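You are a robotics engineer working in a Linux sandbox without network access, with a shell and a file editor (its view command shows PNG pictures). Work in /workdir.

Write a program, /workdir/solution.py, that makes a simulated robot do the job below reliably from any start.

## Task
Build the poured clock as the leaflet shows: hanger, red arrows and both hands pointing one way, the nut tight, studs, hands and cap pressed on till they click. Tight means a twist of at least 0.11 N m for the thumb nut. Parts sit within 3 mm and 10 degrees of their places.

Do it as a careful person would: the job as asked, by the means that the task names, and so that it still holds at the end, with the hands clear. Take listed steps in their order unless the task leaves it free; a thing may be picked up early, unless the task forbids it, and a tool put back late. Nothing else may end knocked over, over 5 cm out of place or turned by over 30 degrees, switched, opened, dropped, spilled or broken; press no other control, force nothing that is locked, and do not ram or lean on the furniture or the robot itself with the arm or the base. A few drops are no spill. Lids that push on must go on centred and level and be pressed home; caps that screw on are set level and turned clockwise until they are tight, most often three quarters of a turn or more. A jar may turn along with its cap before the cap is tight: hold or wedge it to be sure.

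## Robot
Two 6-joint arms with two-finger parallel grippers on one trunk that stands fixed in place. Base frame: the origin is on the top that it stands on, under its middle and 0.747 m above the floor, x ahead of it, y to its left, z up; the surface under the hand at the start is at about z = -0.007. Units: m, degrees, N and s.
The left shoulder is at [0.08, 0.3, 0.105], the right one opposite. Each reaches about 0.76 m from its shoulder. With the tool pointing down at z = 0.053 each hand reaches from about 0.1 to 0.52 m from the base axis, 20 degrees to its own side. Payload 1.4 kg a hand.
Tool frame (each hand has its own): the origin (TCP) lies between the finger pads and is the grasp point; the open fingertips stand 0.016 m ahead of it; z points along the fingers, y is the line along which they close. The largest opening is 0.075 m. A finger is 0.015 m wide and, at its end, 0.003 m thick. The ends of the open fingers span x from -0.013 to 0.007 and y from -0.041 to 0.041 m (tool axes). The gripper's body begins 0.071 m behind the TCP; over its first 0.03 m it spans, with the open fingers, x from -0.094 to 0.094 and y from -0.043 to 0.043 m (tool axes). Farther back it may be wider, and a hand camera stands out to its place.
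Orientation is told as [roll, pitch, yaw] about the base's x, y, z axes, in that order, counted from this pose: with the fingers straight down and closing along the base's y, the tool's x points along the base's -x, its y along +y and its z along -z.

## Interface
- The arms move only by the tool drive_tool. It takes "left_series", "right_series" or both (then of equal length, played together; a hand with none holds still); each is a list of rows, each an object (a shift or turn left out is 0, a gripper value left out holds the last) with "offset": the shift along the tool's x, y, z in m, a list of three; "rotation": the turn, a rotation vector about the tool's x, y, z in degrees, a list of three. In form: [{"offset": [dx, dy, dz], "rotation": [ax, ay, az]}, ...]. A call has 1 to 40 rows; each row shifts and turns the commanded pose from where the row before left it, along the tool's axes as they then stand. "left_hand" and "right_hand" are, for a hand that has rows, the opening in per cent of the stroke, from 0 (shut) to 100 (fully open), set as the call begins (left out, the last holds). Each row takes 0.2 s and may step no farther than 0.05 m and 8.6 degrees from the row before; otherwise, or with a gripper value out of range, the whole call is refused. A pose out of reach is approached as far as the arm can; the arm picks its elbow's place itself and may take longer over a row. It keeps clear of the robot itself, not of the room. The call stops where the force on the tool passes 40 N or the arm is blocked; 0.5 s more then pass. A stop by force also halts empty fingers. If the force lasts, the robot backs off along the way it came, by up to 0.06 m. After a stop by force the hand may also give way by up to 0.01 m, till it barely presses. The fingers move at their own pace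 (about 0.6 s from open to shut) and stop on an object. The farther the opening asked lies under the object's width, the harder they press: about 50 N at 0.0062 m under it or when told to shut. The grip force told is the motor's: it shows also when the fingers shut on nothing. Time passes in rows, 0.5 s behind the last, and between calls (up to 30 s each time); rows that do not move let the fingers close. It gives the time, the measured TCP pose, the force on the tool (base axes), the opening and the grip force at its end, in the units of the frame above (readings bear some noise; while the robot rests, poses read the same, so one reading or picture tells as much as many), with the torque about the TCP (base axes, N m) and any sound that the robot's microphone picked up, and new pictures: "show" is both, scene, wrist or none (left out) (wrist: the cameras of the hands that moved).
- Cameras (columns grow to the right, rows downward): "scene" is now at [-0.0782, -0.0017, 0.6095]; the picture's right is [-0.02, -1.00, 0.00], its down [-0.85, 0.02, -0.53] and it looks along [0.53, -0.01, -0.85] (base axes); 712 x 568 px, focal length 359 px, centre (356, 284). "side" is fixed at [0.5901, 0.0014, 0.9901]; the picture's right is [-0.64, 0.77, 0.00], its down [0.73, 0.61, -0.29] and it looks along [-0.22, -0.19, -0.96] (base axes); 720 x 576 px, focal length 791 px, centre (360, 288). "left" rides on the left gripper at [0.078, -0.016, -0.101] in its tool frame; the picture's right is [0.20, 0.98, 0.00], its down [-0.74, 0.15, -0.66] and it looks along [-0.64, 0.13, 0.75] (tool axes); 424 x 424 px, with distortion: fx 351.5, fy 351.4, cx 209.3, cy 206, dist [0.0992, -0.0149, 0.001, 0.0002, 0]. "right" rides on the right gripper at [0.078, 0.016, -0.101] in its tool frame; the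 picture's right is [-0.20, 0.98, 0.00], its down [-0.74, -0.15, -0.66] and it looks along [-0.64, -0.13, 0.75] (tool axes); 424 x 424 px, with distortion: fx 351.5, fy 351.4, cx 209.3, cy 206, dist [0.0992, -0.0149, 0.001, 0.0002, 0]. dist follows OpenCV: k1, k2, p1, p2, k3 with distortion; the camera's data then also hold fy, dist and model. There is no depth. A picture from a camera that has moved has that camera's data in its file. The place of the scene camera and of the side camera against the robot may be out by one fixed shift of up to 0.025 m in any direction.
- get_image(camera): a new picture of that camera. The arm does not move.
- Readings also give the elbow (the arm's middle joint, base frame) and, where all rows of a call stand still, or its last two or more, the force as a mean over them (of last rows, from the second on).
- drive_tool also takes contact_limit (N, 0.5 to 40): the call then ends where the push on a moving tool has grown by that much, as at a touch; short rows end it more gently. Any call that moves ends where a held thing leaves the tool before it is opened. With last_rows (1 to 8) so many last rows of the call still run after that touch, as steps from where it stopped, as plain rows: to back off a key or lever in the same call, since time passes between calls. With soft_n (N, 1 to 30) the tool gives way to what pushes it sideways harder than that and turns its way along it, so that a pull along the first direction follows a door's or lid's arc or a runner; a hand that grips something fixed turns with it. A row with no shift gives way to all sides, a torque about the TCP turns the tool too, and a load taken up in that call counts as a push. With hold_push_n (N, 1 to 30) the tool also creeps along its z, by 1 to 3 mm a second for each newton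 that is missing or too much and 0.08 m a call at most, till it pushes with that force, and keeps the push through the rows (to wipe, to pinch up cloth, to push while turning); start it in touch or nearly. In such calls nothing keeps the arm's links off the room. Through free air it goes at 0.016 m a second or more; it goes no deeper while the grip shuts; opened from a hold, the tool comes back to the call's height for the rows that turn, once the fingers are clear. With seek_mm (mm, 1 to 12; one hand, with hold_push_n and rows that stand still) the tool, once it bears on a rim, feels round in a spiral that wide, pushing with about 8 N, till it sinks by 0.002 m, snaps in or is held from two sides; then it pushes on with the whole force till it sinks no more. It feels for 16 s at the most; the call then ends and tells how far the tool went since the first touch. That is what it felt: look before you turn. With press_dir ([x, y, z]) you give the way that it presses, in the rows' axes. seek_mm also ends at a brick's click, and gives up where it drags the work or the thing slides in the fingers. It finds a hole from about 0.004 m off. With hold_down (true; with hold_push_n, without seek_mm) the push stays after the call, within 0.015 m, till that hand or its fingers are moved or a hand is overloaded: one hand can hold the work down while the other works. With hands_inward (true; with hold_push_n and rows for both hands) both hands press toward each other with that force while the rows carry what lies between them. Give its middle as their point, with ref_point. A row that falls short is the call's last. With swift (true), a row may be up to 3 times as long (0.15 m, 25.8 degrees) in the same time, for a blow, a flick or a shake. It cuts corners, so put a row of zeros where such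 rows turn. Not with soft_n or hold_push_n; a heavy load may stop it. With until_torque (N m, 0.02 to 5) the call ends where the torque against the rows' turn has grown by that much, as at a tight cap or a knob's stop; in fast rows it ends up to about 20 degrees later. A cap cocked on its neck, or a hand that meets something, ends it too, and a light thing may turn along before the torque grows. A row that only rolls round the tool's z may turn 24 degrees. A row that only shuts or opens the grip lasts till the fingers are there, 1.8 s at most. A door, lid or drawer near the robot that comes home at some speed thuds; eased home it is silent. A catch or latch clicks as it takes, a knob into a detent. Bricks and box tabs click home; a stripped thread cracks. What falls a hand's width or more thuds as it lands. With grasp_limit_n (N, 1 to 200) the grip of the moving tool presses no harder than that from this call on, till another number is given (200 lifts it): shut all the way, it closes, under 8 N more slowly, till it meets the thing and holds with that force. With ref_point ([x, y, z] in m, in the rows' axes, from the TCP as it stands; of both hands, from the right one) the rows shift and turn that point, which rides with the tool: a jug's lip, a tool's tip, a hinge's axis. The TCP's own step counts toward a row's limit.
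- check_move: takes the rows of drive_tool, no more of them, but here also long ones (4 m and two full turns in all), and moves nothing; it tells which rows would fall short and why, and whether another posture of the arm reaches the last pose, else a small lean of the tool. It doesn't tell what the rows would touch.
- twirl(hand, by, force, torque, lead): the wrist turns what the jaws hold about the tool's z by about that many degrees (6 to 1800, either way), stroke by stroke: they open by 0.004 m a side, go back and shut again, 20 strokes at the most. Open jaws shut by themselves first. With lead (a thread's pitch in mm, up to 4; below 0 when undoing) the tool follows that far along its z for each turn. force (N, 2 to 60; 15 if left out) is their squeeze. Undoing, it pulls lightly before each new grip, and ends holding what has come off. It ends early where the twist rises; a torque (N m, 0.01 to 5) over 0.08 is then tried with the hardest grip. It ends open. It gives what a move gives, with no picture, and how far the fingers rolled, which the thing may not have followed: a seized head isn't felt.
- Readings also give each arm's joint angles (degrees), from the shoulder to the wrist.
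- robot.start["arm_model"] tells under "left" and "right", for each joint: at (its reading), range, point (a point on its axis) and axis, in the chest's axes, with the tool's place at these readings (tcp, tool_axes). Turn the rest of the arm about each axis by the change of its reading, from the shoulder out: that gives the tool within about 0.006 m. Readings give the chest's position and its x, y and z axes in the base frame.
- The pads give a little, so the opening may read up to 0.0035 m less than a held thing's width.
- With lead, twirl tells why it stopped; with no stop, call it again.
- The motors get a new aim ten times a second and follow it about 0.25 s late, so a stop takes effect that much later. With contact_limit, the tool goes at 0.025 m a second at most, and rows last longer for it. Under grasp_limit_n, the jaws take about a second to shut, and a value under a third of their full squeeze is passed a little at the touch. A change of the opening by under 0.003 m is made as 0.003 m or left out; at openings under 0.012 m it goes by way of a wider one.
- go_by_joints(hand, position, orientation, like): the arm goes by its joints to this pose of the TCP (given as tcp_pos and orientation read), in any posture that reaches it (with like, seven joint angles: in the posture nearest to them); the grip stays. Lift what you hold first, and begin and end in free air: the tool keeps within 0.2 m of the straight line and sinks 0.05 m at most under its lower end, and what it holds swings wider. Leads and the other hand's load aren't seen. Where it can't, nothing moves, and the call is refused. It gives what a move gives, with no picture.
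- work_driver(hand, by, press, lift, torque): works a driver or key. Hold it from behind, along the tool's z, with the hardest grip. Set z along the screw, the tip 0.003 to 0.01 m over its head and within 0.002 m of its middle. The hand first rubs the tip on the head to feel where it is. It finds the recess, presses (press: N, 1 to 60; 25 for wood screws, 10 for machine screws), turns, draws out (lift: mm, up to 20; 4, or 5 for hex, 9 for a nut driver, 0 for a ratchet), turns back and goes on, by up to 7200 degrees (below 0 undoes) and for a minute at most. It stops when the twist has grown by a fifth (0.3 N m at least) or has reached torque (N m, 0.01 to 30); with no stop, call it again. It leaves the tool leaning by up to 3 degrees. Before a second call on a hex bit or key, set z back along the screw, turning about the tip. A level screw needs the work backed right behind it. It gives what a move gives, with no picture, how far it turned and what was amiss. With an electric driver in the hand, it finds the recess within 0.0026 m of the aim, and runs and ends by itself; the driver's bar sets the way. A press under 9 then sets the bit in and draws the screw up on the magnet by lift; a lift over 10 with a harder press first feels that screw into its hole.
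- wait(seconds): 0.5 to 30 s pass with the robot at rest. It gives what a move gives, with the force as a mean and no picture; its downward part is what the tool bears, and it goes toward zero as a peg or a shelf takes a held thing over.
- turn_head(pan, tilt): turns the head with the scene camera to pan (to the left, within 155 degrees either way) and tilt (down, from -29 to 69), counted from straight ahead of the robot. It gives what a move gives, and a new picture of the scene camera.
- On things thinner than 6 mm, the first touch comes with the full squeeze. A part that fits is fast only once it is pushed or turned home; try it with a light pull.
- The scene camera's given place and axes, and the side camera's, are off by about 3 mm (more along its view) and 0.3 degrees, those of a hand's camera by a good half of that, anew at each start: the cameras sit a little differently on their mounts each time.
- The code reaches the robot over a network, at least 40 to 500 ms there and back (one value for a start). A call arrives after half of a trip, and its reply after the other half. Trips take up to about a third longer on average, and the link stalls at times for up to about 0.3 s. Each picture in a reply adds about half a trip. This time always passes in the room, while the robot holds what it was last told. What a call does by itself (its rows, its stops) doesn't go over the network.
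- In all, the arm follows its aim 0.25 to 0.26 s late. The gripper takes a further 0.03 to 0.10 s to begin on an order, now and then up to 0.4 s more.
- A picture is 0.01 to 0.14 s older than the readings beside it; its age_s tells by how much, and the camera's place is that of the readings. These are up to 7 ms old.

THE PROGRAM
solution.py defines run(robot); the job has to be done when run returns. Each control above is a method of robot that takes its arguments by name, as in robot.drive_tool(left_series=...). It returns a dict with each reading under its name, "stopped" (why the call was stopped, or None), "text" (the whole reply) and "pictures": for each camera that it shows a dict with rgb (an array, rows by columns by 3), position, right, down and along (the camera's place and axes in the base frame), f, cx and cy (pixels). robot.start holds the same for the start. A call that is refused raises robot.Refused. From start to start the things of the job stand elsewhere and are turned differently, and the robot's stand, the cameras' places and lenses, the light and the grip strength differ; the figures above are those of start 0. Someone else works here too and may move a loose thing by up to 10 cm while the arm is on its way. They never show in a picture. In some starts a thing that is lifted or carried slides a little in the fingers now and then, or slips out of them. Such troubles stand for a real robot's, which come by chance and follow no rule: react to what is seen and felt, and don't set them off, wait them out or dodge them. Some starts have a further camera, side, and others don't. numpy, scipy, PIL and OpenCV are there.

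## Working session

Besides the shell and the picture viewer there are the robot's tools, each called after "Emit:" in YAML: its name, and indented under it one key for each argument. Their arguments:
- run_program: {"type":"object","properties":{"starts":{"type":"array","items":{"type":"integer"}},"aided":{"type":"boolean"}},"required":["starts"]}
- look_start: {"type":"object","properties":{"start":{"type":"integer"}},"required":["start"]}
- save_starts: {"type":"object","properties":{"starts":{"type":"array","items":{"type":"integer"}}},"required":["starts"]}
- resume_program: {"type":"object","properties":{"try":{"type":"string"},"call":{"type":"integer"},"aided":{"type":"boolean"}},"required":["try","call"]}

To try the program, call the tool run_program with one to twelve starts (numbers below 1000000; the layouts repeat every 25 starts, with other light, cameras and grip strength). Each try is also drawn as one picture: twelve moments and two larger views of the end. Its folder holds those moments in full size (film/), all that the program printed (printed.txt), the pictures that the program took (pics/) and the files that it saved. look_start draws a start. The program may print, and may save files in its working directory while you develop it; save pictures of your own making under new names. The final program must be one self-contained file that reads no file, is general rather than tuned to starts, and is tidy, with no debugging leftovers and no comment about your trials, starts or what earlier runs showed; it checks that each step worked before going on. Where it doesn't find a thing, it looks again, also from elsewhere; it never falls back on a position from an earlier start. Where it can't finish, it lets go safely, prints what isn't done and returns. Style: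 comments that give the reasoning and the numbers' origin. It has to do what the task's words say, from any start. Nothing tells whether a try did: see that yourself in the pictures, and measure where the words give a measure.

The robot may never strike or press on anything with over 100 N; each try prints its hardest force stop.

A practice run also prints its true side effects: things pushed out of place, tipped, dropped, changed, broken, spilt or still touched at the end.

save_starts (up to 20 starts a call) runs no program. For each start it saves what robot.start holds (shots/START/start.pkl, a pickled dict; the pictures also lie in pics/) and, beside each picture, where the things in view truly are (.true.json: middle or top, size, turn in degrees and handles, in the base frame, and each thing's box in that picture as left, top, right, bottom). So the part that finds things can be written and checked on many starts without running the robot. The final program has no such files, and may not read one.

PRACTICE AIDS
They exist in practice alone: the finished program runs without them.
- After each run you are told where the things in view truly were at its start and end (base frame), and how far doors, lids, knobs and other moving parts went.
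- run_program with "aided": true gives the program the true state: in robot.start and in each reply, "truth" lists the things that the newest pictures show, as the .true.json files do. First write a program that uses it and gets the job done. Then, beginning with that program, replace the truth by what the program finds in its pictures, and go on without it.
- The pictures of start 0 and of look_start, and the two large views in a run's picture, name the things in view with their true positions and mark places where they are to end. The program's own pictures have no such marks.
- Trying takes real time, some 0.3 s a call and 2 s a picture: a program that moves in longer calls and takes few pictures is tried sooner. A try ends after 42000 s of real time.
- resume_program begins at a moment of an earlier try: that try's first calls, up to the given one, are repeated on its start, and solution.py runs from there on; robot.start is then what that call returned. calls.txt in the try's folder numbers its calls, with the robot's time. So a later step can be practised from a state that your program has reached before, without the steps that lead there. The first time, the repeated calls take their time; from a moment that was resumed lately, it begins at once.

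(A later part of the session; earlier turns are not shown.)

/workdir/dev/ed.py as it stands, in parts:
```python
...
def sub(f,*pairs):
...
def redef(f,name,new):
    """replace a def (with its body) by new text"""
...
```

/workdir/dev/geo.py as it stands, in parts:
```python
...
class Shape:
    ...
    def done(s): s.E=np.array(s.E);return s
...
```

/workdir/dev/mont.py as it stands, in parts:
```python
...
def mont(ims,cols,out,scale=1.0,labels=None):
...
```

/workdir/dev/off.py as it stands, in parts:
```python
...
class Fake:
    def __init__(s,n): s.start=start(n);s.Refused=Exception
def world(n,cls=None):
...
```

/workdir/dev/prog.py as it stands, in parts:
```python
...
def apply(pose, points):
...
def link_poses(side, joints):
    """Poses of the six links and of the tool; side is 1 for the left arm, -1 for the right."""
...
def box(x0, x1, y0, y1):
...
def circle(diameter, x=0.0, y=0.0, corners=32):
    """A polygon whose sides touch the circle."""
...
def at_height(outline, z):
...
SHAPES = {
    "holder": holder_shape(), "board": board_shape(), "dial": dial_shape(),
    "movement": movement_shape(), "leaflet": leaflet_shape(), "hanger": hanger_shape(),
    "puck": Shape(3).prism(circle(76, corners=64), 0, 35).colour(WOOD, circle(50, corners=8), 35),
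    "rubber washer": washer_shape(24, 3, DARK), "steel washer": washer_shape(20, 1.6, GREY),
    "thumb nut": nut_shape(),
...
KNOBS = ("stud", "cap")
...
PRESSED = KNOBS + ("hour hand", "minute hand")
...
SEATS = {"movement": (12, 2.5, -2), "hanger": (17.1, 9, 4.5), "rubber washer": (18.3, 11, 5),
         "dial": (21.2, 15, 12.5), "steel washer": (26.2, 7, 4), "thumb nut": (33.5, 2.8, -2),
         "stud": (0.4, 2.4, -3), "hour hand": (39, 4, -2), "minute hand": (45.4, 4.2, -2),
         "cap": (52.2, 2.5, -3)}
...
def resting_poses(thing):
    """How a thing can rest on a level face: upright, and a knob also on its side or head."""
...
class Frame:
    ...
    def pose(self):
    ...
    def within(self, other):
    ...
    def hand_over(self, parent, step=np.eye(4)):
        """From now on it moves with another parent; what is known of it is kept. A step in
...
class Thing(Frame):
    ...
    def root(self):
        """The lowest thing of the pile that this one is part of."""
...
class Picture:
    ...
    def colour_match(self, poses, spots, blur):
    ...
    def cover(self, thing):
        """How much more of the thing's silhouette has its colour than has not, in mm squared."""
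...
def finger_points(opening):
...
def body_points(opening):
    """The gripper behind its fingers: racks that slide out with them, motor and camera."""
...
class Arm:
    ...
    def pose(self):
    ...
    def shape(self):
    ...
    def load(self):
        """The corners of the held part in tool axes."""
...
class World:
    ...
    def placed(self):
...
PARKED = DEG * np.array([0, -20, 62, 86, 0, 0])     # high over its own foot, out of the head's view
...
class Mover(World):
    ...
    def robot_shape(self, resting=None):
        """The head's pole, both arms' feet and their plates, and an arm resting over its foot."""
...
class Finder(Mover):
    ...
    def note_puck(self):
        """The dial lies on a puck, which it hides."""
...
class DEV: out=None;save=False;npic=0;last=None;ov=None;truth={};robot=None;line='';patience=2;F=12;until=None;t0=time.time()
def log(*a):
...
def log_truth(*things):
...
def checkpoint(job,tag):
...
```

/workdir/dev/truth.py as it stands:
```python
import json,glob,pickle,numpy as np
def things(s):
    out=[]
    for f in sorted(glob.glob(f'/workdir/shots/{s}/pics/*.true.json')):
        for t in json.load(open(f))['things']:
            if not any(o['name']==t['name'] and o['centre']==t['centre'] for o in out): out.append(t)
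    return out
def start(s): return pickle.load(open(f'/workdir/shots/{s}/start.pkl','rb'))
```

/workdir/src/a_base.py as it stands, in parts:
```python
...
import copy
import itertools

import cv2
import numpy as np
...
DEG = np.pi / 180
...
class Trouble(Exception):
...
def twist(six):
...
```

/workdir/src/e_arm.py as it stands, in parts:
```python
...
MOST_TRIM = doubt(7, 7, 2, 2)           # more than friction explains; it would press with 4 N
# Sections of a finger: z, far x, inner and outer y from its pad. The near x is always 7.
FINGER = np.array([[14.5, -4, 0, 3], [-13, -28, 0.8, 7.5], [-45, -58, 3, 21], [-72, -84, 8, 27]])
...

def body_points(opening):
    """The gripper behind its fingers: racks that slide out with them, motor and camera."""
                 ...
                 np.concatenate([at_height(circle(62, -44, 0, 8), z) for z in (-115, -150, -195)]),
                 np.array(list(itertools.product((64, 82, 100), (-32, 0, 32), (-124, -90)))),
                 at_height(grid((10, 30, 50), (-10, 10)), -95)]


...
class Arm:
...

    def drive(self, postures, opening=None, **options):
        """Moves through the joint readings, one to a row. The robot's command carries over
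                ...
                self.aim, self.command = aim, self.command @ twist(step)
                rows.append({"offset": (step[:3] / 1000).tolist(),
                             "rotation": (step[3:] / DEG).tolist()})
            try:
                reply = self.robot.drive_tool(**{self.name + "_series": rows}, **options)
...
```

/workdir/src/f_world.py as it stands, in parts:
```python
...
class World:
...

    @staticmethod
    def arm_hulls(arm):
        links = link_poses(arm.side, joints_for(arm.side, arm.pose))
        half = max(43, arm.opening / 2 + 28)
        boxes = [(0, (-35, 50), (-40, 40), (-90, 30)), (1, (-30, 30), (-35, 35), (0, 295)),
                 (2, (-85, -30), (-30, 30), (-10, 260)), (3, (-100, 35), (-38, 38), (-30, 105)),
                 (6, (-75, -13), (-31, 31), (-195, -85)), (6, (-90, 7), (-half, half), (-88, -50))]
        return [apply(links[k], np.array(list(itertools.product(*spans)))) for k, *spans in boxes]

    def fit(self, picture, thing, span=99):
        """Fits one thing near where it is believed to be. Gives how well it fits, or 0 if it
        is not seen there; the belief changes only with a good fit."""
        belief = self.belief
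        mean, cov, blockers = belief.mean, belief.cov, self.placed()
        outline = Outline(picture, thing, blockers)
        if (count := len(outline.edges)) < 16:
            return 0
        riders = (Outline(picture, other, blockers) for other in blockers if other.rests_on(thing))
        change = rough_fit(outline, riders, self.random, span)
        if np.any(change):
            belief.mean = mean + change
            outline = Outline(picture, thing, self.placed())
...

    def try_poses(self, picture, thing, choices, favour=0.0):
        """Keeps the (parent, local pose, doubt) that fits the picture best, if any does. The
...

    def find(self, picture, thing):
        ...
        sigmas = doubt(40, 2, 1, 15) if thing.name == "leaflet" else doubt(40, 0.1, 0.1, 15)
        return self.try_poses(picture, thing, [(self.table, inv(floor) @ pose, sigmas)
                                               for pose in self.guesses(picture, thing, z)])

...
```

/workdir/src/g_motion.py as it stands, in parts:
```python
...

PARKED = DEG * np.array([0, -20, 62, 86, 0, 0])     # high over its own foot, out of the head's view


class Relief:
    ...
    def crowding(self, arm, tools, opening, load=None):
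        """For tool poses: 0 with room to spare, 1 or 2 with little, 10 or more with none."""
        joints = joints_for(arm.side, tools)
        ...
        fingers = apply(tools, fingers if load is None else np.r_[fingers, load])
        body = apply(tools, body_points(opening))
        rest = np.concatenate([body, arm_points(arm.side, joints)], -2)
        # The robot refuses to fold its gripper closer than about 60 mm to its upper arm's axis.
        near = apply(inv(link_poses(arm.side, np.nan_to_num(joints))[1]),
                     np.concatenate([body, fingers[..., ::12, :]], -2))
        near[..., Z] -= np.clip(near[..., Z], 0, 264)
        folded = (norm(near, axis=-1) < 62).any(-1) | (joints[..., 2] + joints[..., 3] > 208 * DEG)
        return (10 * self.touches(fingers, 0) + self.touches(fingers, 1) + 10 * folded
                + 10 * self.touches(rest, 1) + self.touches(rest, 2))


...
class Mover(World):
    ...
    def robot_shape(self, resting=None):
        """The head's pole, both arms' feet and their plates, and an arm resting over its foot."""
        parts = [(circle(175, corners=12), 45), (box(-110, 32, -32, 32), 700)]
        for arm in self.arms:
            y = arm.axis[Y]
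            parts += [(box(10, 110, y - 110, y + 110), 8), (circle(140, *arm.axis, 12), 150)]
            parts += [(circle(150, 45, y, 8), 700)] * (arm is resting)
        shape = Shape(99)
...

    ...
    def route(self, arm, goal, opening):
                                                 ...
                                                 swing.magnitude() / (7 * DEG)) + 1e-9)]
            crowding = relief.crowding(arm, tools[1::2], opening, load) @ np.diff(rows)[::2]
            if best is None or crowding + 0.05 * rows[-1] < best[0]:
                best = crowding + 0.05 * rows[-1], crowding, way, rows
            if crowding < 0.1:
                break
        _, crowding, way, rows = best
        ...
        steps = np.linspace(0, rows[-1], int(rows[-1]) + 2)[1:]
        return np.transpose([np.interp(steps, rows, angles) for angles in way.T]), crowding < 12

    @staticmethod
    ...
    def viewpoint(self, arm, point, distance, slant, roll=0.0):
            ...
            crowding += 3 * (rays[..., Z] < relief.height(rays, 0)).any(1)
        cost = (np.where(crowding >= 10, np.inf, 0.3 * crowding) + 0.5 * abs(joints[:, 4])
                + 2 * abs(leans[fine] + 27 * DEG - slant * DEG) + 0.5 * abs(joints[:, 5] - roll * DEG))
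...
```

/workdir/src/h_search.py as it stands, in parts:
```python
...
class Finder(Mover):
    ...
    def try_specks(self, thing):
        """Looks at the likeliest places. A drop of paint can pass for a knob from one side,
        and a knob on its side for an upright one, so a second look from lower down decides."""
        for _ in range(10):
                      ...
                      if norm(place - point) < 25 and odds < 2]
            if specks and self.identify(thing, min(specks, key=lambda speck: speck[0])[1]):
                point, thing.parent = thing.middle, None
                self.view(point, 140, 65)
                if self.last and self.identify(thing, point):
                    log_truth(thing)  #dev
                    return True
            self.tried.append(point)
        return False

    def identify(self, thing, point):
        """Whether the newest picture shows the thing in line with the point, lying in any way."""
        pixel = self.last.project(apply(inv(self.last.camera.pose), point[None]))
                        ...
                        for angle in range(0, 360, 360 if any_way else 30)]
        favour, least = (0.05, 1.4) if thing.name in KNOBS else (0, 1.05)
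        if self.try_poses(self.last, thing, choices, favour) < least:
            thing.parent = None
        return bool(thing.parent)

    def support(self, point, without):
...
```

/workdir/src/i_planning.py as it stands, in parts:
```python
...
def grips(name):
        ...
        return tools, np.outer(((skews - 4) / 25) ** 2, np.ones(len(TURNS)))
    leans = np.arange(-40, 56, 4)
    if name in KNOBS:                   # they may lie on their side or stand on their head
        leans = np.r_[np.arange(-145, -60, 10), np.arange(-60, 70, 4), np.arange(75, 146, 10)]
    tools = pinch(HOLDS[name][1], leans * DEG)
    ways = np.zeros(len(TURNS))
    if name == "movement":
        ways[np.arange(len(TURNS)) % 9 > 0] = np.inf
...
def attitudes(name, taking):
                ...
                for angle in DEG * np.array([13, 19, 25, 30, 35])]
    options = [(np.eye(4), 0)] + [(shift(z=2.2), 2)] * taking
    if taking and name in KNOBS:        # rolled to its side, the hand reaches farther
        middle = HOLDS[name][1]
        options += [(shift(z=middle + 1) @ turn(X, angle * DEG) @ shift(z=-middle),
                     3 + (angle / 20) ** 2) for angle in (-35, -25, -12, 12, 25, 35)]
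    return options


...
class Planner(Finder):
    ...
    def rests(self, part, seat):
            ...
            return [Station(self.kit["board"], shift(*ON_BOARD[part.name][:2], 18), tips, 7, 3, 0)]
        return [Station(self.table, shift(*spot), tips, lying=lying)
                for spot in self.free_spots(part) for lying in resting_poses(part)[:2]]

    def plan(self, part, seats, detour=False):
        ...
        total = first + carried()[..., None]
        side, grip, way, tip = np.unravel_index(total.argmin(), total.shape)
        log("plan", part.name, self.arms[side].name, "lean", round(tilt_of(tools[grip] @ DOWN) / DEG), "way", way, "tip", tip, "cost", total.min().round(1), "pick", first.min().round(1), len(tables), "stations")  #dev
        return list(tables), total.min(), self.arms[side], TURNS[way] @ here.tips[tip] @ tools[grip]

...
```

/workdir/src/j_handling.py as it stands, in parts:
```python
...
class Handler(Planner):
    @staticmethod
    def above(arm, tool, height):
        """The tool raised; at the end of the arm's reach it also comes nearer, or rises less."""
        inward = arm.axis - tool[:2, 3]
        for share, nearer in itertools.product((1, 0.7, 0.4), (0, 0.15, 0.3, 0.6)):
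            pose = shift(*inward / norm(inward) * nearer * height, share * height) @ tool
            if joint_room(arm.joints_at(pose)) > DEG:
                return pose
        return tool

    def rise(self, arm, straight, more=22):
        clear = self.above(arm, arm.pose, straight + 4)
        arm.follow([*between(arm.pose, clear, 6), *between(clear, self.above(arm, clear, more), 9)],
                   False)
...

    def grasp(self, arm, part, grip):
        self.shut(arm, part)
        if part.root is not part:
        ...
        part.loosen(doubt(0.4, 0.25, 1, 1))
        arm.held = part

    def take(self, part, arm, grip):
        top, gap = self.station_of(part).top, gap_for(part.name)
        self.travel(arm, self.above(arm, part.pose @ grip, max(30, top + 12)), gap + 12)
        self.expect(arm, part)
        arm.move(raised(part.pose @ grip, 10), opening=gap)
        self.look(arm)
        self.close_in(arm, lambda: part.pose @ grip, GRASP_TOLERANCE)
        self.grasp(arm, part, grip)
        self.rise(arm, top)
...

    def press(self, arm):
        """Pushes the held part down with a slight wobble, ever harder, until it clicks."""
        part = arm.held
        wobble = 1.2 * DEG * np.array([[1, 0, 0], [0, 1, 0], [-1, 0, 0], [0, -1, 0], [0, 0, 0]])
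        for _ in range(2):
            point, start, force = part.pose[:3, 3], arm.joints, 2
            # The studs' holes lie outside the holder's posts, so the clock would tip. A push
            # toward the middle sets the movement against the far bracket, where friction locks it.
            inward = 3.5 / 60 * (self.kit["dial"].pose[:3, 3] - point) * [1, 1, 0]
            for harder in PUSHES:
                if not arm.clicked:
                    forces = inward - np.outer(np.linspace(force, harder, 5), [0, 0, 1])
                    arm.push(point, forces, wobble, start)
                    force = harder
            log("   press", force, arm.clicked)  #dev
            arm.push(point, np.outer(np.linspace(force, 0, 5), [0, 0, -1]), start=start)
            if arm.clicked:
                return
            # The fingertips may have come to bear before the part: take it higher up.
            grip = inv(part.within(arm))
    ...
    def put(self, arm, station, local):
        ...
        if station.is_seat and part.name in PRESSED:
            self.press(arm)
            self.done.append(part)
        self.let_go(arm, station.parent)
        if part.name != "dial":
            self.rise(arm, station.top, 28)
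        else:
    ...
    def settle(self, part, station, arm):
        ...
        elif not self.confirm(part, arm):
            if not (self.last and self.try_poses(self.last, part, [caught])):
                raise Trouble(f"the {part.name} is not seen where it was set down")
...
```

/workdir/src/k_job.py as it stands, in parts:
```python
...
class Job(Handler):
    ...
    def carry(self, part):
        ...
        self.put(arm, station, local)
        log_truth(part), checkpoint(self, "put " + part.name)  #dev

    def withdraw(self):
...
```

```bash
cd /workdir/dev; cat > t_self.py <<'E'
from prog import *
import re
from scipy.optimize import minimize
R=pickle.load(open('/workdir/runs/039_start19/res.pkl','rb'))
bad=np.array([bool(re.search(r'short: row [\d, to]*5',r[5])) for r in R]);zone=np.array([r[0] for r in R])
def pts(op): return np.r_[finger_points(op)[::3],body_points(op)]
H=np.array([apply(r[3],pts(r[1])) for r in R]);nf=len(finger_points(23)[::3])
grp=np.r_[[0]*nf,[1]*10,[2]*30,[3]*6,[4]*24,[5]*18,[6]*6];assert len(grp)==H.shape[1]
LK=np.array([link_poses(r[2],r[4]) for r in R]);OT=np.array([link_poses(-r[2],PARKED) for r in R])
loc=[np.float32(apply(inv(LK[:,k]),H)) for k in (0,1,2)]+[np.float32(apply(inv(OT[:,k]),H)) for k in (0,1)];H=np.float32(H)
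def cap(P,x,z0,z1): return np.sqrt((P[...,0]-x)**2+P[...,1]**2+(P[...,2]-np.clip(P[...,2],z0,z1))**2)
names='bx bz br ux uz ur fx fz fr pr tz tr g0 g1 g2 g3 g4 g5 g6 pz oth'.split()
x0=np.array([0,60,55,0,0,55,-60,200,50,45,40,65,0,0,0,0,0,0,0,10,0.])
def dist(x):
    bx,bz,br,ux,uz,ur,fx,fz,fr,pr,tz,tr=np.float32(x[:12]);g=np.float32(x[12:19][grp])
    plate=np.max([abs(H[...,0]-60)-50,abs(abs(H[...,1])-300)-110,H[...,2]-x[19]],0)
    return np.array([(d-g).min(1) for d in (cap(loc[0],bx,-105,bz-105)-br,cap(loc[1],ux,uz,264)-ur,cap(loc[2],fx,0,fz)-fr,cap(H,0,0,600)-pr,cap(H,0,0,tz)-tr,cap(loc[3],bx,-105,bz-105)-br-x[20],cap(loc[4],ux,uz,264)-ur-x[20],plate)])
if __name__=='__main__':
    def loss(x): return np.log1p(np.logaddexp(0,dist(x).min(0)/3*np.where(bad,1,-1))).sum()+((x-x0)**2).sum()/400
    x=minimize(loss,x0,method='L-BFGS-B',options=dict(eps=.3,maxiter=60)).x;print(dict(zip(names,x.round().astype(int).tolist())))
    D=dist(x);d=D.min(0)
    for k in range(len(D)):
        m=D.argmin(0)==k;print(k,m.sum(),'bad',bad[m].sum(),'wrong',((d<0)!=bad)[m].sum(),'bad at',np.sort(d[m&bad])[::-1][:6].round(),'ok at',np.sort(d[m&~bad])[:6].round())
E
OMP_NUM_THREADS=1 timeout 560 python t_self.py
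```

```text
{'bx': -8, 'bz': 63, 'br': 57, 'ux': 2, 'uz': -4, 'ur': 51, 'fx': -64, 'fz': 201, 'fr': 46, 'pr': 16, 'tz': 62, 'tr': 60, 'g0': -7, 'g1': -11, 'g2': -8, 'g3': -14, 'g4': -7, 'g5': -26, 'g6': -4, 'pz': 75, 'oth': 3}
0 57 bad 56 wrong 0 bad at [ -8. -17. -18. -18. -19. -19.] ok at [10.]
1 383 bad 248 wrong 40 bad at [21. 19. 12. 10.  9.  8.] ok at [-19. -17. -17. -16. -13. -11.]
2 817 bad 11 wrong 11 bad at [24. 19. 18. 15. 15. 15.] ok at [8. 8. 8. 9. 9. 9.]
3 83 bad 27 wrong 18 bad at [12.  3.  2.  2.  1.  1.] ok at [-7. -5. -5. -5. -5. -4.]
4 738 bad 499 wrong 75 bad at [28. 27. 26. 24. 23. 18.] ok at [-21. -19. -17. -15. -15. -13.]
5 15 bad 15 wrong 0 bad at [-14. -27. -35. -38. -41. -42.] ok at []
6 107 bad 82 wrong 4 bad at [ 7.  7.  2. -5. -5. -5.] ok at [-8.  1.  3.  5.  5.  5.]
7 800 bad 482 wrong 61 bad at [29. 28. 22. 12. 12. 10.] ok at [-10.  -8.  -7.  -6.  -6.  -5.]
```

```bash
cd /workdir/dev; cat > t_self2.py <<'E'
from t_self import *
ok=~bad
def carve(P,zs,x=0,label=''):
    print(label,'z',zs[:-1])
    for g,n in((0,'fing'),(1,'rack'),(2,'body'),(4,'motor'),(5,'cam')):
        Q=P[ok][:,grp==g].reshape(-1,3);r=np.hypot(Q[:,0]-x,Q[:,1]);print('  ',n,[int(min(r[(Q[:,2]>a)&(Q[:,2]<b)].min(initial=999),999)) for a,b in zip(zs,zs[1:])])
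carve(H,[-10,15,30,45,60,75,90,110,140,200,400],label='pole')
carve(loc[0]+[0,0,105],[-10,15,30,45,60,75,90,110,140],label='base')
carve(loc[1],[-30,0,30,60,100,160,220,280],label='upper')
Q=H[ok].reshape(-1,3);Q[:,1]=abs(Q[:,1])
print('lowest z by x(rows) y(cols)',list(range(140,460,25)))
for x in range(0,140,20): print(x,[int(Q[(abs(Q[:,0]-x-10)<10)&(abs(Q[:,1]-y-12)<12),2].min(initial=999)) for y in range(140,460,25)])
q=np.array([r[4] for r in R])/DEG;print('max el+wr ok',np.sort((q[:,2]+q[:,3])[ok])[-5:],'max el',np.sort(q[ok,2])[-3:])
E
OMP_NUM_THREADS=1 python t_self2.py
```

```text
pole z [-10, 15, 30, 45, 60, 75, 90, 110, 140, 200]
   fing [36, 53, 54, 46, 42, 40, 29, 14, 9, 20]
   rack [88, 77, 56, 54, 46, 36, 36, 24, 9, 3]
   body [92, 80, 69, 48, 37, 31, 25, 20, 2, 0]
   motor [218, 161, 89, 73, 68, 60, 44, 26, 5, 3]
   cam [35, 28, 17, 28, 15, 25, 4, 5, 1, 1]
base z [-10, 15, 30, 45, 60, 75, 90, 110]
   fing [47, 53, 60, 57, 64, 66, 67, 60]
   rack [75, 65, 59, 54, 60, 67, 64, 56]
   body [64, 43, 45, 59, 49, 60, 62, 58]
   motor [188, 165, 104, 98, 78, 69, 71, 65]
   cam [44, 44, 44, 23, 31, 37, 30, 10]
upper z [-30, 0, 30, 60, 100, 160, 220]
   fing [39, 52, 79, 117, 186, 231, 239]
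   rack [47, 47, 56, 109, 155, 208, 219]
   body [35, 46, 51, 86, 146, 197, 211]
   motor [43, 58, 91, 108, 145, 191, 211]
   cam [5, 8, 7, 7, 19, 76, 128]
lowest z by x(rows) y(cols) [140, 165, 190, 215, 240, 265, 290, 315, 340, 365, 390, 415, 440]
0 [-6, -12, 0, 0, 61, 69, 166, 171, 59, 60, 27, -3, -1]
20 [-17, 9, 38, 38, 69, 54, 158, 169, 84, 39, 39, -4, -9]
40 [-28, -15, 2, 28, 70, 99, 127, 161, 113, 59, 28, -15, -11]
60 [-20, -16, 25, 46, 65, 99, 160, 49, 24, 57, 31, -10, -15]
80 [-19, -11, -12, 15, -13, 5, 72, 31, 35, 46, 5, -1, -28]
100 [-22, -14, -9, -15, -17, -7, -5, 14, 2, -12, -24, -16, -16]
120 [-22, -18, -25, -24, -21, -15, -10, -10, -7, -12, -23, -25, -38]
max el+wr ok [218.48 218.67 218.94 219.69 225.92] max el [171.44 172.51 172.58]
```

```bash
cd /workdir/dev; cat > t_map2.py <<'E'
from off import *
from mont import mont
ims=[];N=eval(sys.argv[1])
for n in N:
    j=world(n);j.note_puck();im=np.full((400,560,3),255,np.uint8);S=[];px=lambda P:np.int32(np.round((np.array([700,950])-P[...,[1,0]])*.4))
    for t,q in list(j.placed().items())+[(None,np.eye(4))]:
        for pl,co in (t.shape if t else j.robot_shape()).solids: P=apply(q,co);S.append((P[:,2].max(),P,t))
    for z,P,t in sorted(S,key=lambda s:s[0]):
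        g=int(np.clip(230-4*(z-j.table.pose[2,3]),60,255));cv2.fillConvexPoly(im,cv2.convexHull(px(P)),(0,0,255) if t and t.name in KNOBS else (255,100,0) if t and t.name in SEATS else (g,g,g))
    for a in j.arms: cv2.circle(im,tuple(px(a.axis).tolist()),int(660*.4),(0,200,0))
    ims.append(im);d=lambda p:min(norm(p[:2]-a.axis) for a in j.arms)
    print(n,{t.name[:4]+str(k)[-1:]:round(d(q[:,3])) for k,(t,q) in enumerate(j.placed().items()) if d(q[:,3])>620 and t.name!='leaflet'},'board nearest',round(min(map(d,apply(j.kit['board'].pose,SHAPES['board'].corners)))))
mont(ims,4,'/workdir/v/a.png',.75,N)
E
OMP_NUM_THREADS=1 python t_map2.py "[4,9,15,17,20,42,59,67]"
```

```text
4 {'hour0': 647, 'minu1': 688, 'stud3': 679} board nearest 462
9 {'stee8': 644, 'thum9': 688, 'minu1': 645, 'stud3': 738, 'stud4': 773, 'stud6': 730} board nearest 499
15 {'hour0': 620, 'minu1': 660, 'stud3': 706, 'stud5': 680} board nearest 431
17 {'boar1': 698, 'hang5': 634, 'rubb7': 661, 'stee8': 708, 'thum9': 756, 'hour0': 692, 'minu1': 742, 'stud2': 780, 'stud4': 627} board nearest 597
20 {'hour0': 630, 'minu1': 671, 'stud5': 700} board nearest 447
42 {'hour0': 643, 'minu1': 678, 'stud3': 647, 'stud6': 680} board nearest 437
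59 {'stee8': 644, 'thum9': 688, 'minu1': 645, 'stud3': 738, 'stud4': 773, 'stud6': 730} board nearest 499
67 {'boar1': 698, 'hang5': 634, 'rubb7': 661, 'stee8': 708, 'thum9': 756, 'hour0': 692, 'minu1': 742, 'cap2': 633, 'stud3': 780, 'stud5': 627, 'stud6': 856} board nearest 597
```

View /workdir/v/a.png

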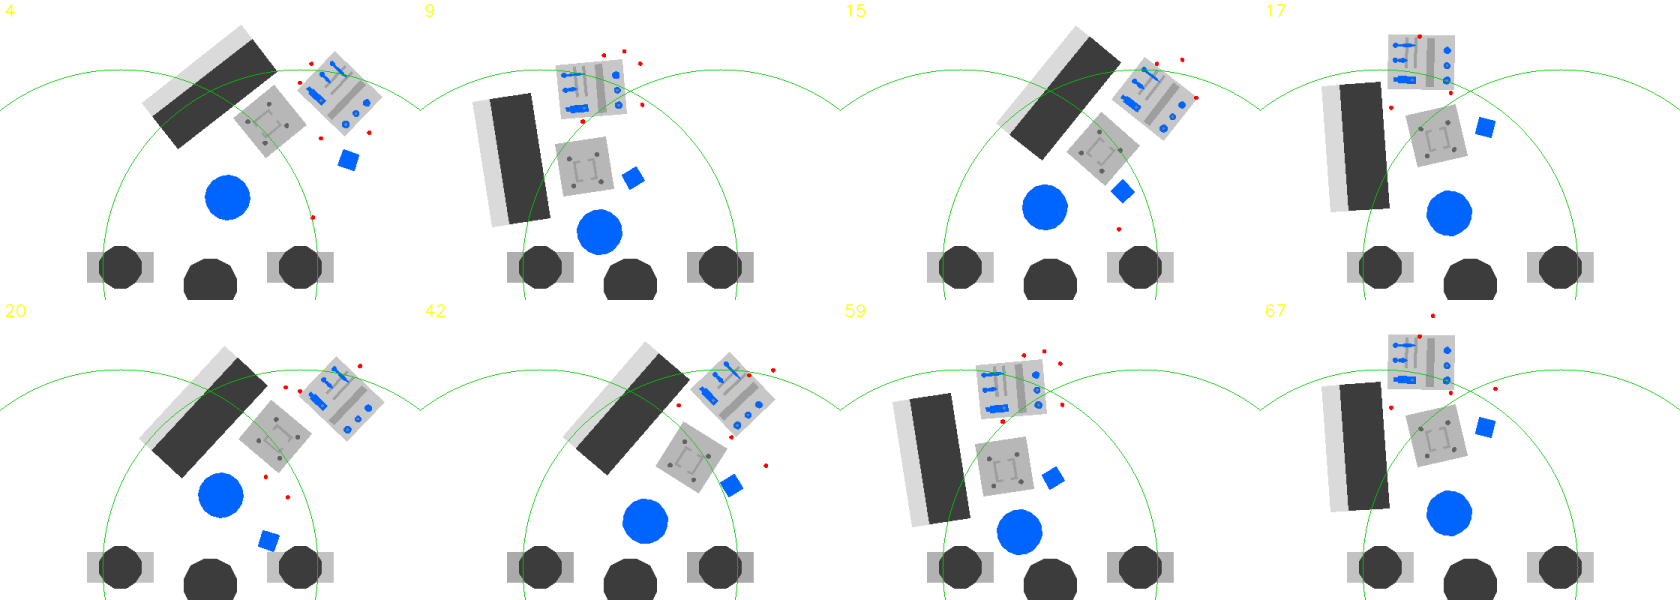

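```bash
cd /workdir/dev
PYTHONPATH=. python - <<'E'
from ed import *
sub('a_base.py','import itertools\n','import itertools\nimport re\n')
sub('e_arm.py','def body_points(opening):','def body_points(side, opening):','''                 np.array(list(itertools.product((64, 82, 100), (-32, 0, 32), (-124, -90)))),
''','''                 np.concatenate([at_height(circle(width, 80, -16 * side, 10), z)
                                 for width, z in ((28, -88), (38, -100), (34, -122))]),
''','''    def drive(self, postures''','''    @staticmethod
    def row(step):
        return {"offset": (step[:3] / 1000).tolist(), "rotation": (step[3:] / DEG).tolist()}

    def allows(self, postures):
        """Whether the robot, which keeps clear of itself, lets the arm take these postures."""
        tools = link_poses(self.side, postures)[6]
        if (tools[:, X, 3] > 300).all():
            return True
        lead = np.linspace([self.aim, PARKED], [PARKED, postures[0]], 3, False, axis=1)
        tools = [self.command, *link_poses(self.side, lead.reshape(6, 6))[6], *tools]
        rows = [self.row(untwist(inv(a) @ b)) for a, b in zip(tools, tools[1:])]
        try:
            text = self.robot.check_move(**{self.name + "_series": rows})["text"]
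        except self.robot.Refused:
            return False
        short = re.search(r"short: rows? [\\d, to]*?(\\d+) \\(", text)
        log("   check", text[:90]) if "every" not in text else 0  #dev
        return not short or int(short[1]) <= 6

    def drive(self, postures''','''                rows.append({"offset": (step[:3] / 1000).tolist(),
                             "rotation": (step[3:] / DEG).tolist()})
''','''                rows.append(self.row(step))
''','''# Sections of a finger''','''PARKED = DEG * np.array([0, -20, 62, 86, 0, 0])     # high over its own foot, out of the head's view
# Sections of a finger''')
sub('g_motion.py','''PARKED = DEG * np.array([0, -20, 62, 86, 0, 0])     # high over its own foot, out of the head's view
''','''BLOCKED = 100                           # the crowding of a pose that touches something
''','body_points(opening))','body_points(arm.side, opening))',
'''0 with room to spare, 1 or 2 with little, 10 or more with none."""''','''0 with room to spare, up to 7 with little, or BLOCKED."""''',
'''        # The robot refuses to fold its gripper closer than about 60 mm to its upper arm's axis.
''','''        # The robot may refuse to fold its gripper nearer than 62 mm to its upper arm's axis.
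''','''        folded = (norm(near, axis=-1) < 62).any(-1) | (joints[..., 2] + joints[..., 3] > 208 * DEG)
        return (10 * self.touches(fingers, 0) + self.touches(fingers, 1) + 10 * folded
                + 10 * self.touches(rest, 1) + self.touches(rest, 2))
''','''        near = norm(near, axis=-1).min(-1)
        folded = (near < 62) | (joints[..., 2] + joints[..., 3] > 208 * DEG)
        return np.where(self.touches(fingers, 0) | self.touches(rest, 1) | (near < 42), BLOCKED,
                        self.touches(fingers, 1) + 5 * folded + self.touches(rest, 2))
''','''[(circle(175, corners=12), 45), (box(-110, 32, -32, 32), 700)]''','''[(circle(96, corners=12), 60), (box(-110, 30, -30, 30), 700)]''',
'''[(box(10, 110, y - 110, y + 110), 8), (circle(140, *arm.axis, 12), 150)]''','''[(box(20, 100, y - 110, y + 110), 20), (circle(96, *arm.axis, 12), 140)]''','(circle(150, 45, y, 8), 700)','(circle(120, 45, y, 8), 700)',
'''@ np.diff(rows)[::2]
''','''@ np.diff(rows)[::2]
            if crowding < 1.2 * BLOCKED and not arm.allows(way[np.searchsorted(
                    rows, np.linspace(min(0.5, rows[-1]), rows[-1], 30))]):
                crowding += 1.2 * BLOCKED
''','crowding < 12\n','crowding < 1.2 * BLOCKED\n','np.where(crowding >= 10, np.inf, 0.3 * crowding)','np.where(crowding >= BLOCKED, np.inf, 0.3 * crowding)',
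'''        return np.transpose([np.interp(steps, rows, angles) for angles in way.T]), crowding''','''        way = np.transpose([np.interp(steps, rows, angles) for angles in way.T])
        return way, crowding''')
sub('i_planning.py','np.where(crowding >= 10,','np.where(crowding >= BLOCKED,',
'''    leans = np.arange(-40, 56, 4)
    if name in KNOBS:                   # they may lie on their side or stand on their head
        leans = np.r_[np.arange(-145, -60, 10), np.arange(-60, 70, 4), np.arange(75, 146, 10)]
    tools = pinch(HOLDS[name][1], leans * DEG)
    ways = np.zeros(len(TURNS))
''','''    tools = pinch(HOLDS[name][1], np.r_[-40:40:4, 40:66:2] * DEG)
    ways = np.zeros(len(TURNS))
    if name in KNOBS:
        # One that has fallen over is taken and set down with the hand leaning opposite ways.
        # The fingertips' corners then have to stay within both its side and its end.
        leans = np.outer([-1, 1], np.r_[42:66:3, 70:125:10, 126:142:3, 150, 165]).ravel() * DEG
        over = leaning(0, leans)
        corners = apply(over, np.array([[-4, 0, 16.5], [7, 0, 16.5]]))
        over[:, X, 3] = np.sign(leans) * (5.2 - abs(corners[..., X]).max(1))
        over[:, Z, 3] = np.where(abs(leans) < 95 * DEG, HOLDS[name][1] - 4.5 - corners[..., Z].min(1),
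                                 SHAPES[name].corners[:, Z].max() - 1 - corners[..., Z].max(1))
        return np.r_[tools, over], np.repeat([0, 2], [len(tools), len(over)])[:, None] + ways
''','''    options = [(np.eye(4), 0)] + [(shift(z=2.2), 2)] * taking
    if taking and name in KNOBS:        # rolled to its side, the hand reaches farther
        middle = HOLDS[name][1]
        options += [(shift(z=middle + 1) @ turn(X, angle * DEG) @ shift(z=-middle),
                     3 + (angle / 20) ** 2) for angle in (-35, -25, -12, 12, 25, 35)]
    return options
''','''    options, middle = [(np.eye(4), 0)], HOLDS[name][1]
    if taking and middle < 3.5:         # off its pedestal, the fingers can't reach below it
        options.append((shift(z=3.5 - middle), 6))
    if taking and name in PRESSED + ("thumb nut",):     # rolled a little, the hand reaches farther
        options += [(shift(z=middle) @ turn(X, angle * DEG) @ shift(z=abs(angle) / 20 - middle),
                     3 + (angle / 16) ** 2) for angle in np.r_[-32:0:8, 8:33:8]]
    return options
''','''        return [Station(self.table, shift(*spot), tips, lying=lying)
                for spot in self.free_spots(part) for lying in resting_poses(part)[:2]]
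''','''        ways = resting_poses(part)[:1 if tilt_of(part.pose) < 0.7 and part.root.parent is self.table else 2]
        return [Station(self.table, shift(*spot), tips, lying=lying) for spot in self.free_spots(part)
                for lying in ways + [way @ turn(Z, np.pi) for way in ways[1:]]]
''','''        side, grip, way, tip = np.unravel_index(total.argmin(), total.shape)
''','''        poses = TURNS[:, None] @ here.tips @ tools[:, None, None]
        spare = twist(np.pad([[3, 0, 0], [-3, 0, 0], [0, 3, 0], [0, -3, 0], [0, 0, 11]], [(0, 0), (0, 3)]))
        for _ in range(200):            # near the robot, its own check has the last word
            side, grip, way, tip = np.unravel_index(total.argmin(), total.shape)
            arm, pose = self.arms[side], poses[grip, way, tip]
            if total.min() == np.inf or arm.allows(np.nan_to_num(arm.joints_at(spare @ part.pose @ pose))):
                break
            total[side] += np.exp(-(norm(poses[..., :3, :3] - pose[:3, :3], axis=(3, 4)) / 0.4) ** 2)
            total[side, grip, way, tip] = np.inf
''','return list(tables), total.min(), self.arms[side], TURNS[way] @ here.tips[tip] @ tools[grip]','return list(tables), total.min(), arm, pose',
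'arm.allows(np.nan_to_num(arm.joints_at(spare @ part.pose @ pose)))','arm.allows(arm.joints_at(spare @ part.pose @ pose))')
sub('e_arm.py','''        tools = link_poses(self.side, postures)[6]
        if (tools[:, X, 3] > 300).all():''','''        postures = postures[np.isfinite(postures).all(1)]
        tools = link_poses(self.side, postures)[6]
        if (tools[:, X, 3] > 260).all():''')
redef('j_handling.py','above','''
    def above(arm, tool, height):
        """The tool raised. At the end of the arm's reach it also comes nearer, close to the
        robot it goes ahead, and failing that it rises less."""
        inward = (arm.axis - tool[:2, 3]) / norm(arm.axis - tool[:2, 3])
        drifts = [*np.outer([0, 0.15, 0.3, 0.6], inward), (0.4, 0), (0.9, 0)]
        for share, drift in itertools.product((1, 0.7, 0.4), drifts):
            pose = shift(*np.multiply([*drift, share], height)) @ tool
            if joint_room(joints := arm.joints_at(pose)) > DEG and arm.allows(joints[None]):
                return pose
        return raised(tool, 10)
''')
redef('f_world.py','try_poses','''
    def try_poses(self, picture, thing, choices, favours=0.0):
        """Keeps the (parent, local pose, doubt) that fits the picture best, if any does.
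        Gives the merit of each, 0 where it does not fit."""
        before = thing.parent, thing.local, self.belief.mean, self.belief.cov
        merits, result = np.zeros(len(choices)), before
        for k, (choice, favour) in enumerate(zip(choices, merits + favours)):
            self.belief.mean, self.belief.cov = before[2:]
            thing.put(*choice)
            if merit := self.fit(picture, thing, 5):
                merit += favour + (picture.cover(thing) / 150 if thing.name in KNOBS else 1.6 *
                                   picture.colour_match(thing.within(picture.camera),
                                                        self.spots_of(thing), 0))
                DEV.line += f"={merit:.2f}"  #dev
            if merit > merits.max():
                result = *choice[:2], self.belief.mean, self.belief.cov
            merits[k] = merit
        thing.parent, thing.local, self.belief.mean, self.belief.cov = result
        return merits
''')
sub('f_world.py','''        return self.try_poses(picture, thing, [(self.table, inv(floor) @ pose, sigmas)
                                               for pose in self.guesses(picture, thing, z)])''','''        choices = [(self.table, inv(floor) @ pose, sigmas) for pose in self.guesses(picture, thing, z)]
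        return (self.try_poses(picture, thing, choices) > 0).any()''')
sub('j_handling.py','self.try_poses(self.last, part, [caught]))','self.try_poses(self.last, part, [caught])[0] > 0)')
sub('h_search.py','''            if specks and self.identify(thing, min(specks, key=lambda speck: speck[0])[1]):
                point, thing.parent = thing.middle, None
                self.view(point, 140, 65)
                if self.last and self.identify(thing, point):
                    log_truth(thing)  #dev
                    return True
''','''            if specks:
                favours = self.identify(thing, min(specks, key=lambda speck: speck[0])[1])
                if thing.parent:
                    point, thing.parent = thing.middle, None
                    self.view(point, 140, 62, 60)
                    if self.last:
                        self.identify(thing, point, favours)
            if thing.parent:
                log_truth(thing)  #dev
                return True
''','so a second look from lower down decides.','so a second look from elsewhere decides.',
'''    def identify(self, thing, point):
        """Whether the newest picture shows the thing in line with the point, lying in any way."""''','''    def identify(self, thing, point, favours=0.0):
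        """Places the thing if the newest picture shows it in line with the point, lying in any
        way. Gives how much worse than the best each of the ways fits."""''',
'''        favour, least = (0.05, 1.4) if thing.name in KNOBS else (0, 1.05)
        if self.try_poses(self.last, thing, choices, favour) < least:
            thing.parent = None
        return bool(thing.parent)
''','''        standing = 0.04 * np.eye(len(choices))[0] * (thing.name in KNOBS)      # as most do
        merits = self.try_poses(self.last, thing, choices, favours + standing)
        if merits.max() < (1.35 if thing.name in KNOBS else 1.05):
            thing.parent = None
        return np.maximum(merits - merits.max(), -0.3)
''')
redef('j_handling.py','press','''
    def press(self, arm):
        """Pushes the held part down with a slight wobble, ever harder, until it clicks."""
        wobble = 1.2 * DEG * np.array([[1, 0, 0], [0, 1, 0], [-1, 0, 0], [0, -1, 0], [0, 0, 0]])
        point, start, force = arm.held.pose[:3, 3], arm.joints, 2
        # The studs' holes lie outside the holder's posts, so the clock would tip. A push toward
        # the middle sets the movement against the far bracket, where friction then locks it.
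        inward = 3.5 / 60 * (self.kit["dial"].pose[:3, 3] - point) * [1, 1, 0]
        lever = norm((link_poses(arm.side, start)[3][:3, 3] - point)[:2])
        for harder in PUSHES:
            if not arm.clicked and harder * lever < MOST_WRIST_TORQUE:
                forces = inward - np.outer(np.linspace(force, harder, 5), [0, 0, 1])
                arm.push(point, forces, wobble, start)
                force = harder
        log("   press", force, arm.clicked, round(lever))  #dev
        arm.push(point, np.outer(np.linspace(force, 0, 5), [0, 0, -1]), start=start)
        if arm.clicked:
            self.done.append(arm.held)
''')
sub('j_handling.py','''            self.press(arm)
            self.done.append(part)
''','''            self.press(arm)
''','''TIGHT = ''','''MOST_WRIST_TORQUE = 4500                # N mm; it winds the soft wrist up by 26 degrees
TIGHT = ''','''    @staticmethod
    def let_go(arm, parent):
        part, arm.held = arm.held, None
        part.hand_over(parent)
        if part.name != "dial":
            arm.set_opening(gap_for(part.name) + 2)

''','','''        self.let_go(arm, station.parent)
        if part.name != "dial":
''','''        self.let_go(arm, station)

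    def let_go(self, arm, station):
        part, arm.held = arm.held, None
        part.hand_over(station.parent)
        if part.name != "dial":
            arm.set_opening(gap_for(part.name) + 2)
''')
redef('j_handling.py','take','')
sub('j_handling.py','''    def grasp(self, arm, part, grip):
''','''    def grasp(self, part, arm, grip):
        top, gap = self.station_of(part).top, gap_for(part.name)
        self.travel(arm, self.above(arm, part.pose @ grip, max(30, top + 12)), gap + 8)
        self.expect(arm, part)
        arm.move(raised(part.pose @ grip, 10), opening=gap)
        self.look(arm)
        self.close_in(arm, lambda: part.pose @ grip, GRASP_TOLERANCE)
''','''        arm.held = part

''','''        arm.held = part

    def take(self, part, arm, grip):
        top = self.station_of(part).top
        self.grasp(part, arm, grip)
        self.rise(arm, top)
        self.look(arm)
        log("   in hand", untwist(grip @ part.within(arm)) * [1, 1, 1, 57, 57, 57])  #dev

''')
sub('k_job.py','''        log_truth(part), checkpoint(self, "put " + part.name)  #dev
''','''        if station.is_seat and part.name in PRESSED and part not in self.done:
            self.press_again(part, station)
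        log_truth(part), checkpoint(self, "put " + part.name)  #dev

    def press_again(self, part, seat):
        """The grip in which the part came was too slanted or too deep to press it home."""
        _, cost, arm, grip = self.plan(part, [seat])
        if cost < np.inf:
            self.grasp(part, arm, raised(grip, 0.7))
            arm.clicked = False
            self.press(arm)
        if part not in self.done:
            raise Trouble(f"the {part.name} did not click")
        self.let_go(arm, seat)
''')
E
sed -i 's/    def __init__(s,n): s.start=start(n);s.Refused=Exception/&\n    def check_move(s,**k): return {"text":"every"}/' off.py
python build.py; export OMP_NUM_THREADS=1; (python t_plan.py "[1,5,12,22,13,18]" > /tmp/a.txt 2>&1 & python t_plan.py "[19,24,4,15,20,42,9]" > /tmp/b.txt 2>&1; wait); cat /tmp/a.txt /tmp/b.txt
```

```text
   1 0l     1l     0l       80:4r     1l     1l     9r     0r     0l     1r     1l     2l     0l      7s
   5 0l     1r     0r      -80:4r     1r     0r     X28    0l     0r     0l     0r     0r     1l      6s
  12 0l     6rl    0r      -90:4l     1r     0r     12r    0r     1r     0l     0r     0r     1l      6s
  22 0r     0r     0r        0:4l     1r     0r     13rl   0r     2r     3r     1r     2r     0r      6s
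  13 2r     1r     0r      -90:4l     1r     0r     0r     0l     0r     0r     0r     0r     0l      6s
  18 8l     2r     0l      110:4r     1l     1l     0l     0l     0l     0l     2r     2r     1l      6s
  19 0l     2r     0l     -130:4r     1r     0r     0r     0l     0l     1r     0r     0r     5l      6s
  24 0l     1r     0l        0:5r     1l     0r     0r     0r     0l     -      1r     1r     0l      6s
   4 1r     3r     1r        0:4r     1r     1r     4r     0r     3r     1r     3r     9r     1r      4s
  15 0r     2r     0r        0:4r     1r     1r     12r    2r     9r     -      3r     4r     1r      4s
  20 4r     2r     0r        0:4l     1r     1r     2r     0r     12r    3r     8rr    14rr   1r      6s
  42 2r     2r     0r        0:4r     1r     1r     4r     1r     1r     6r     3r     9r     0r      5s
   9 0l     8ll    1l        0:4r     2l     7l     X74    X77    1l     X73    3l     4l     3r      5s
```

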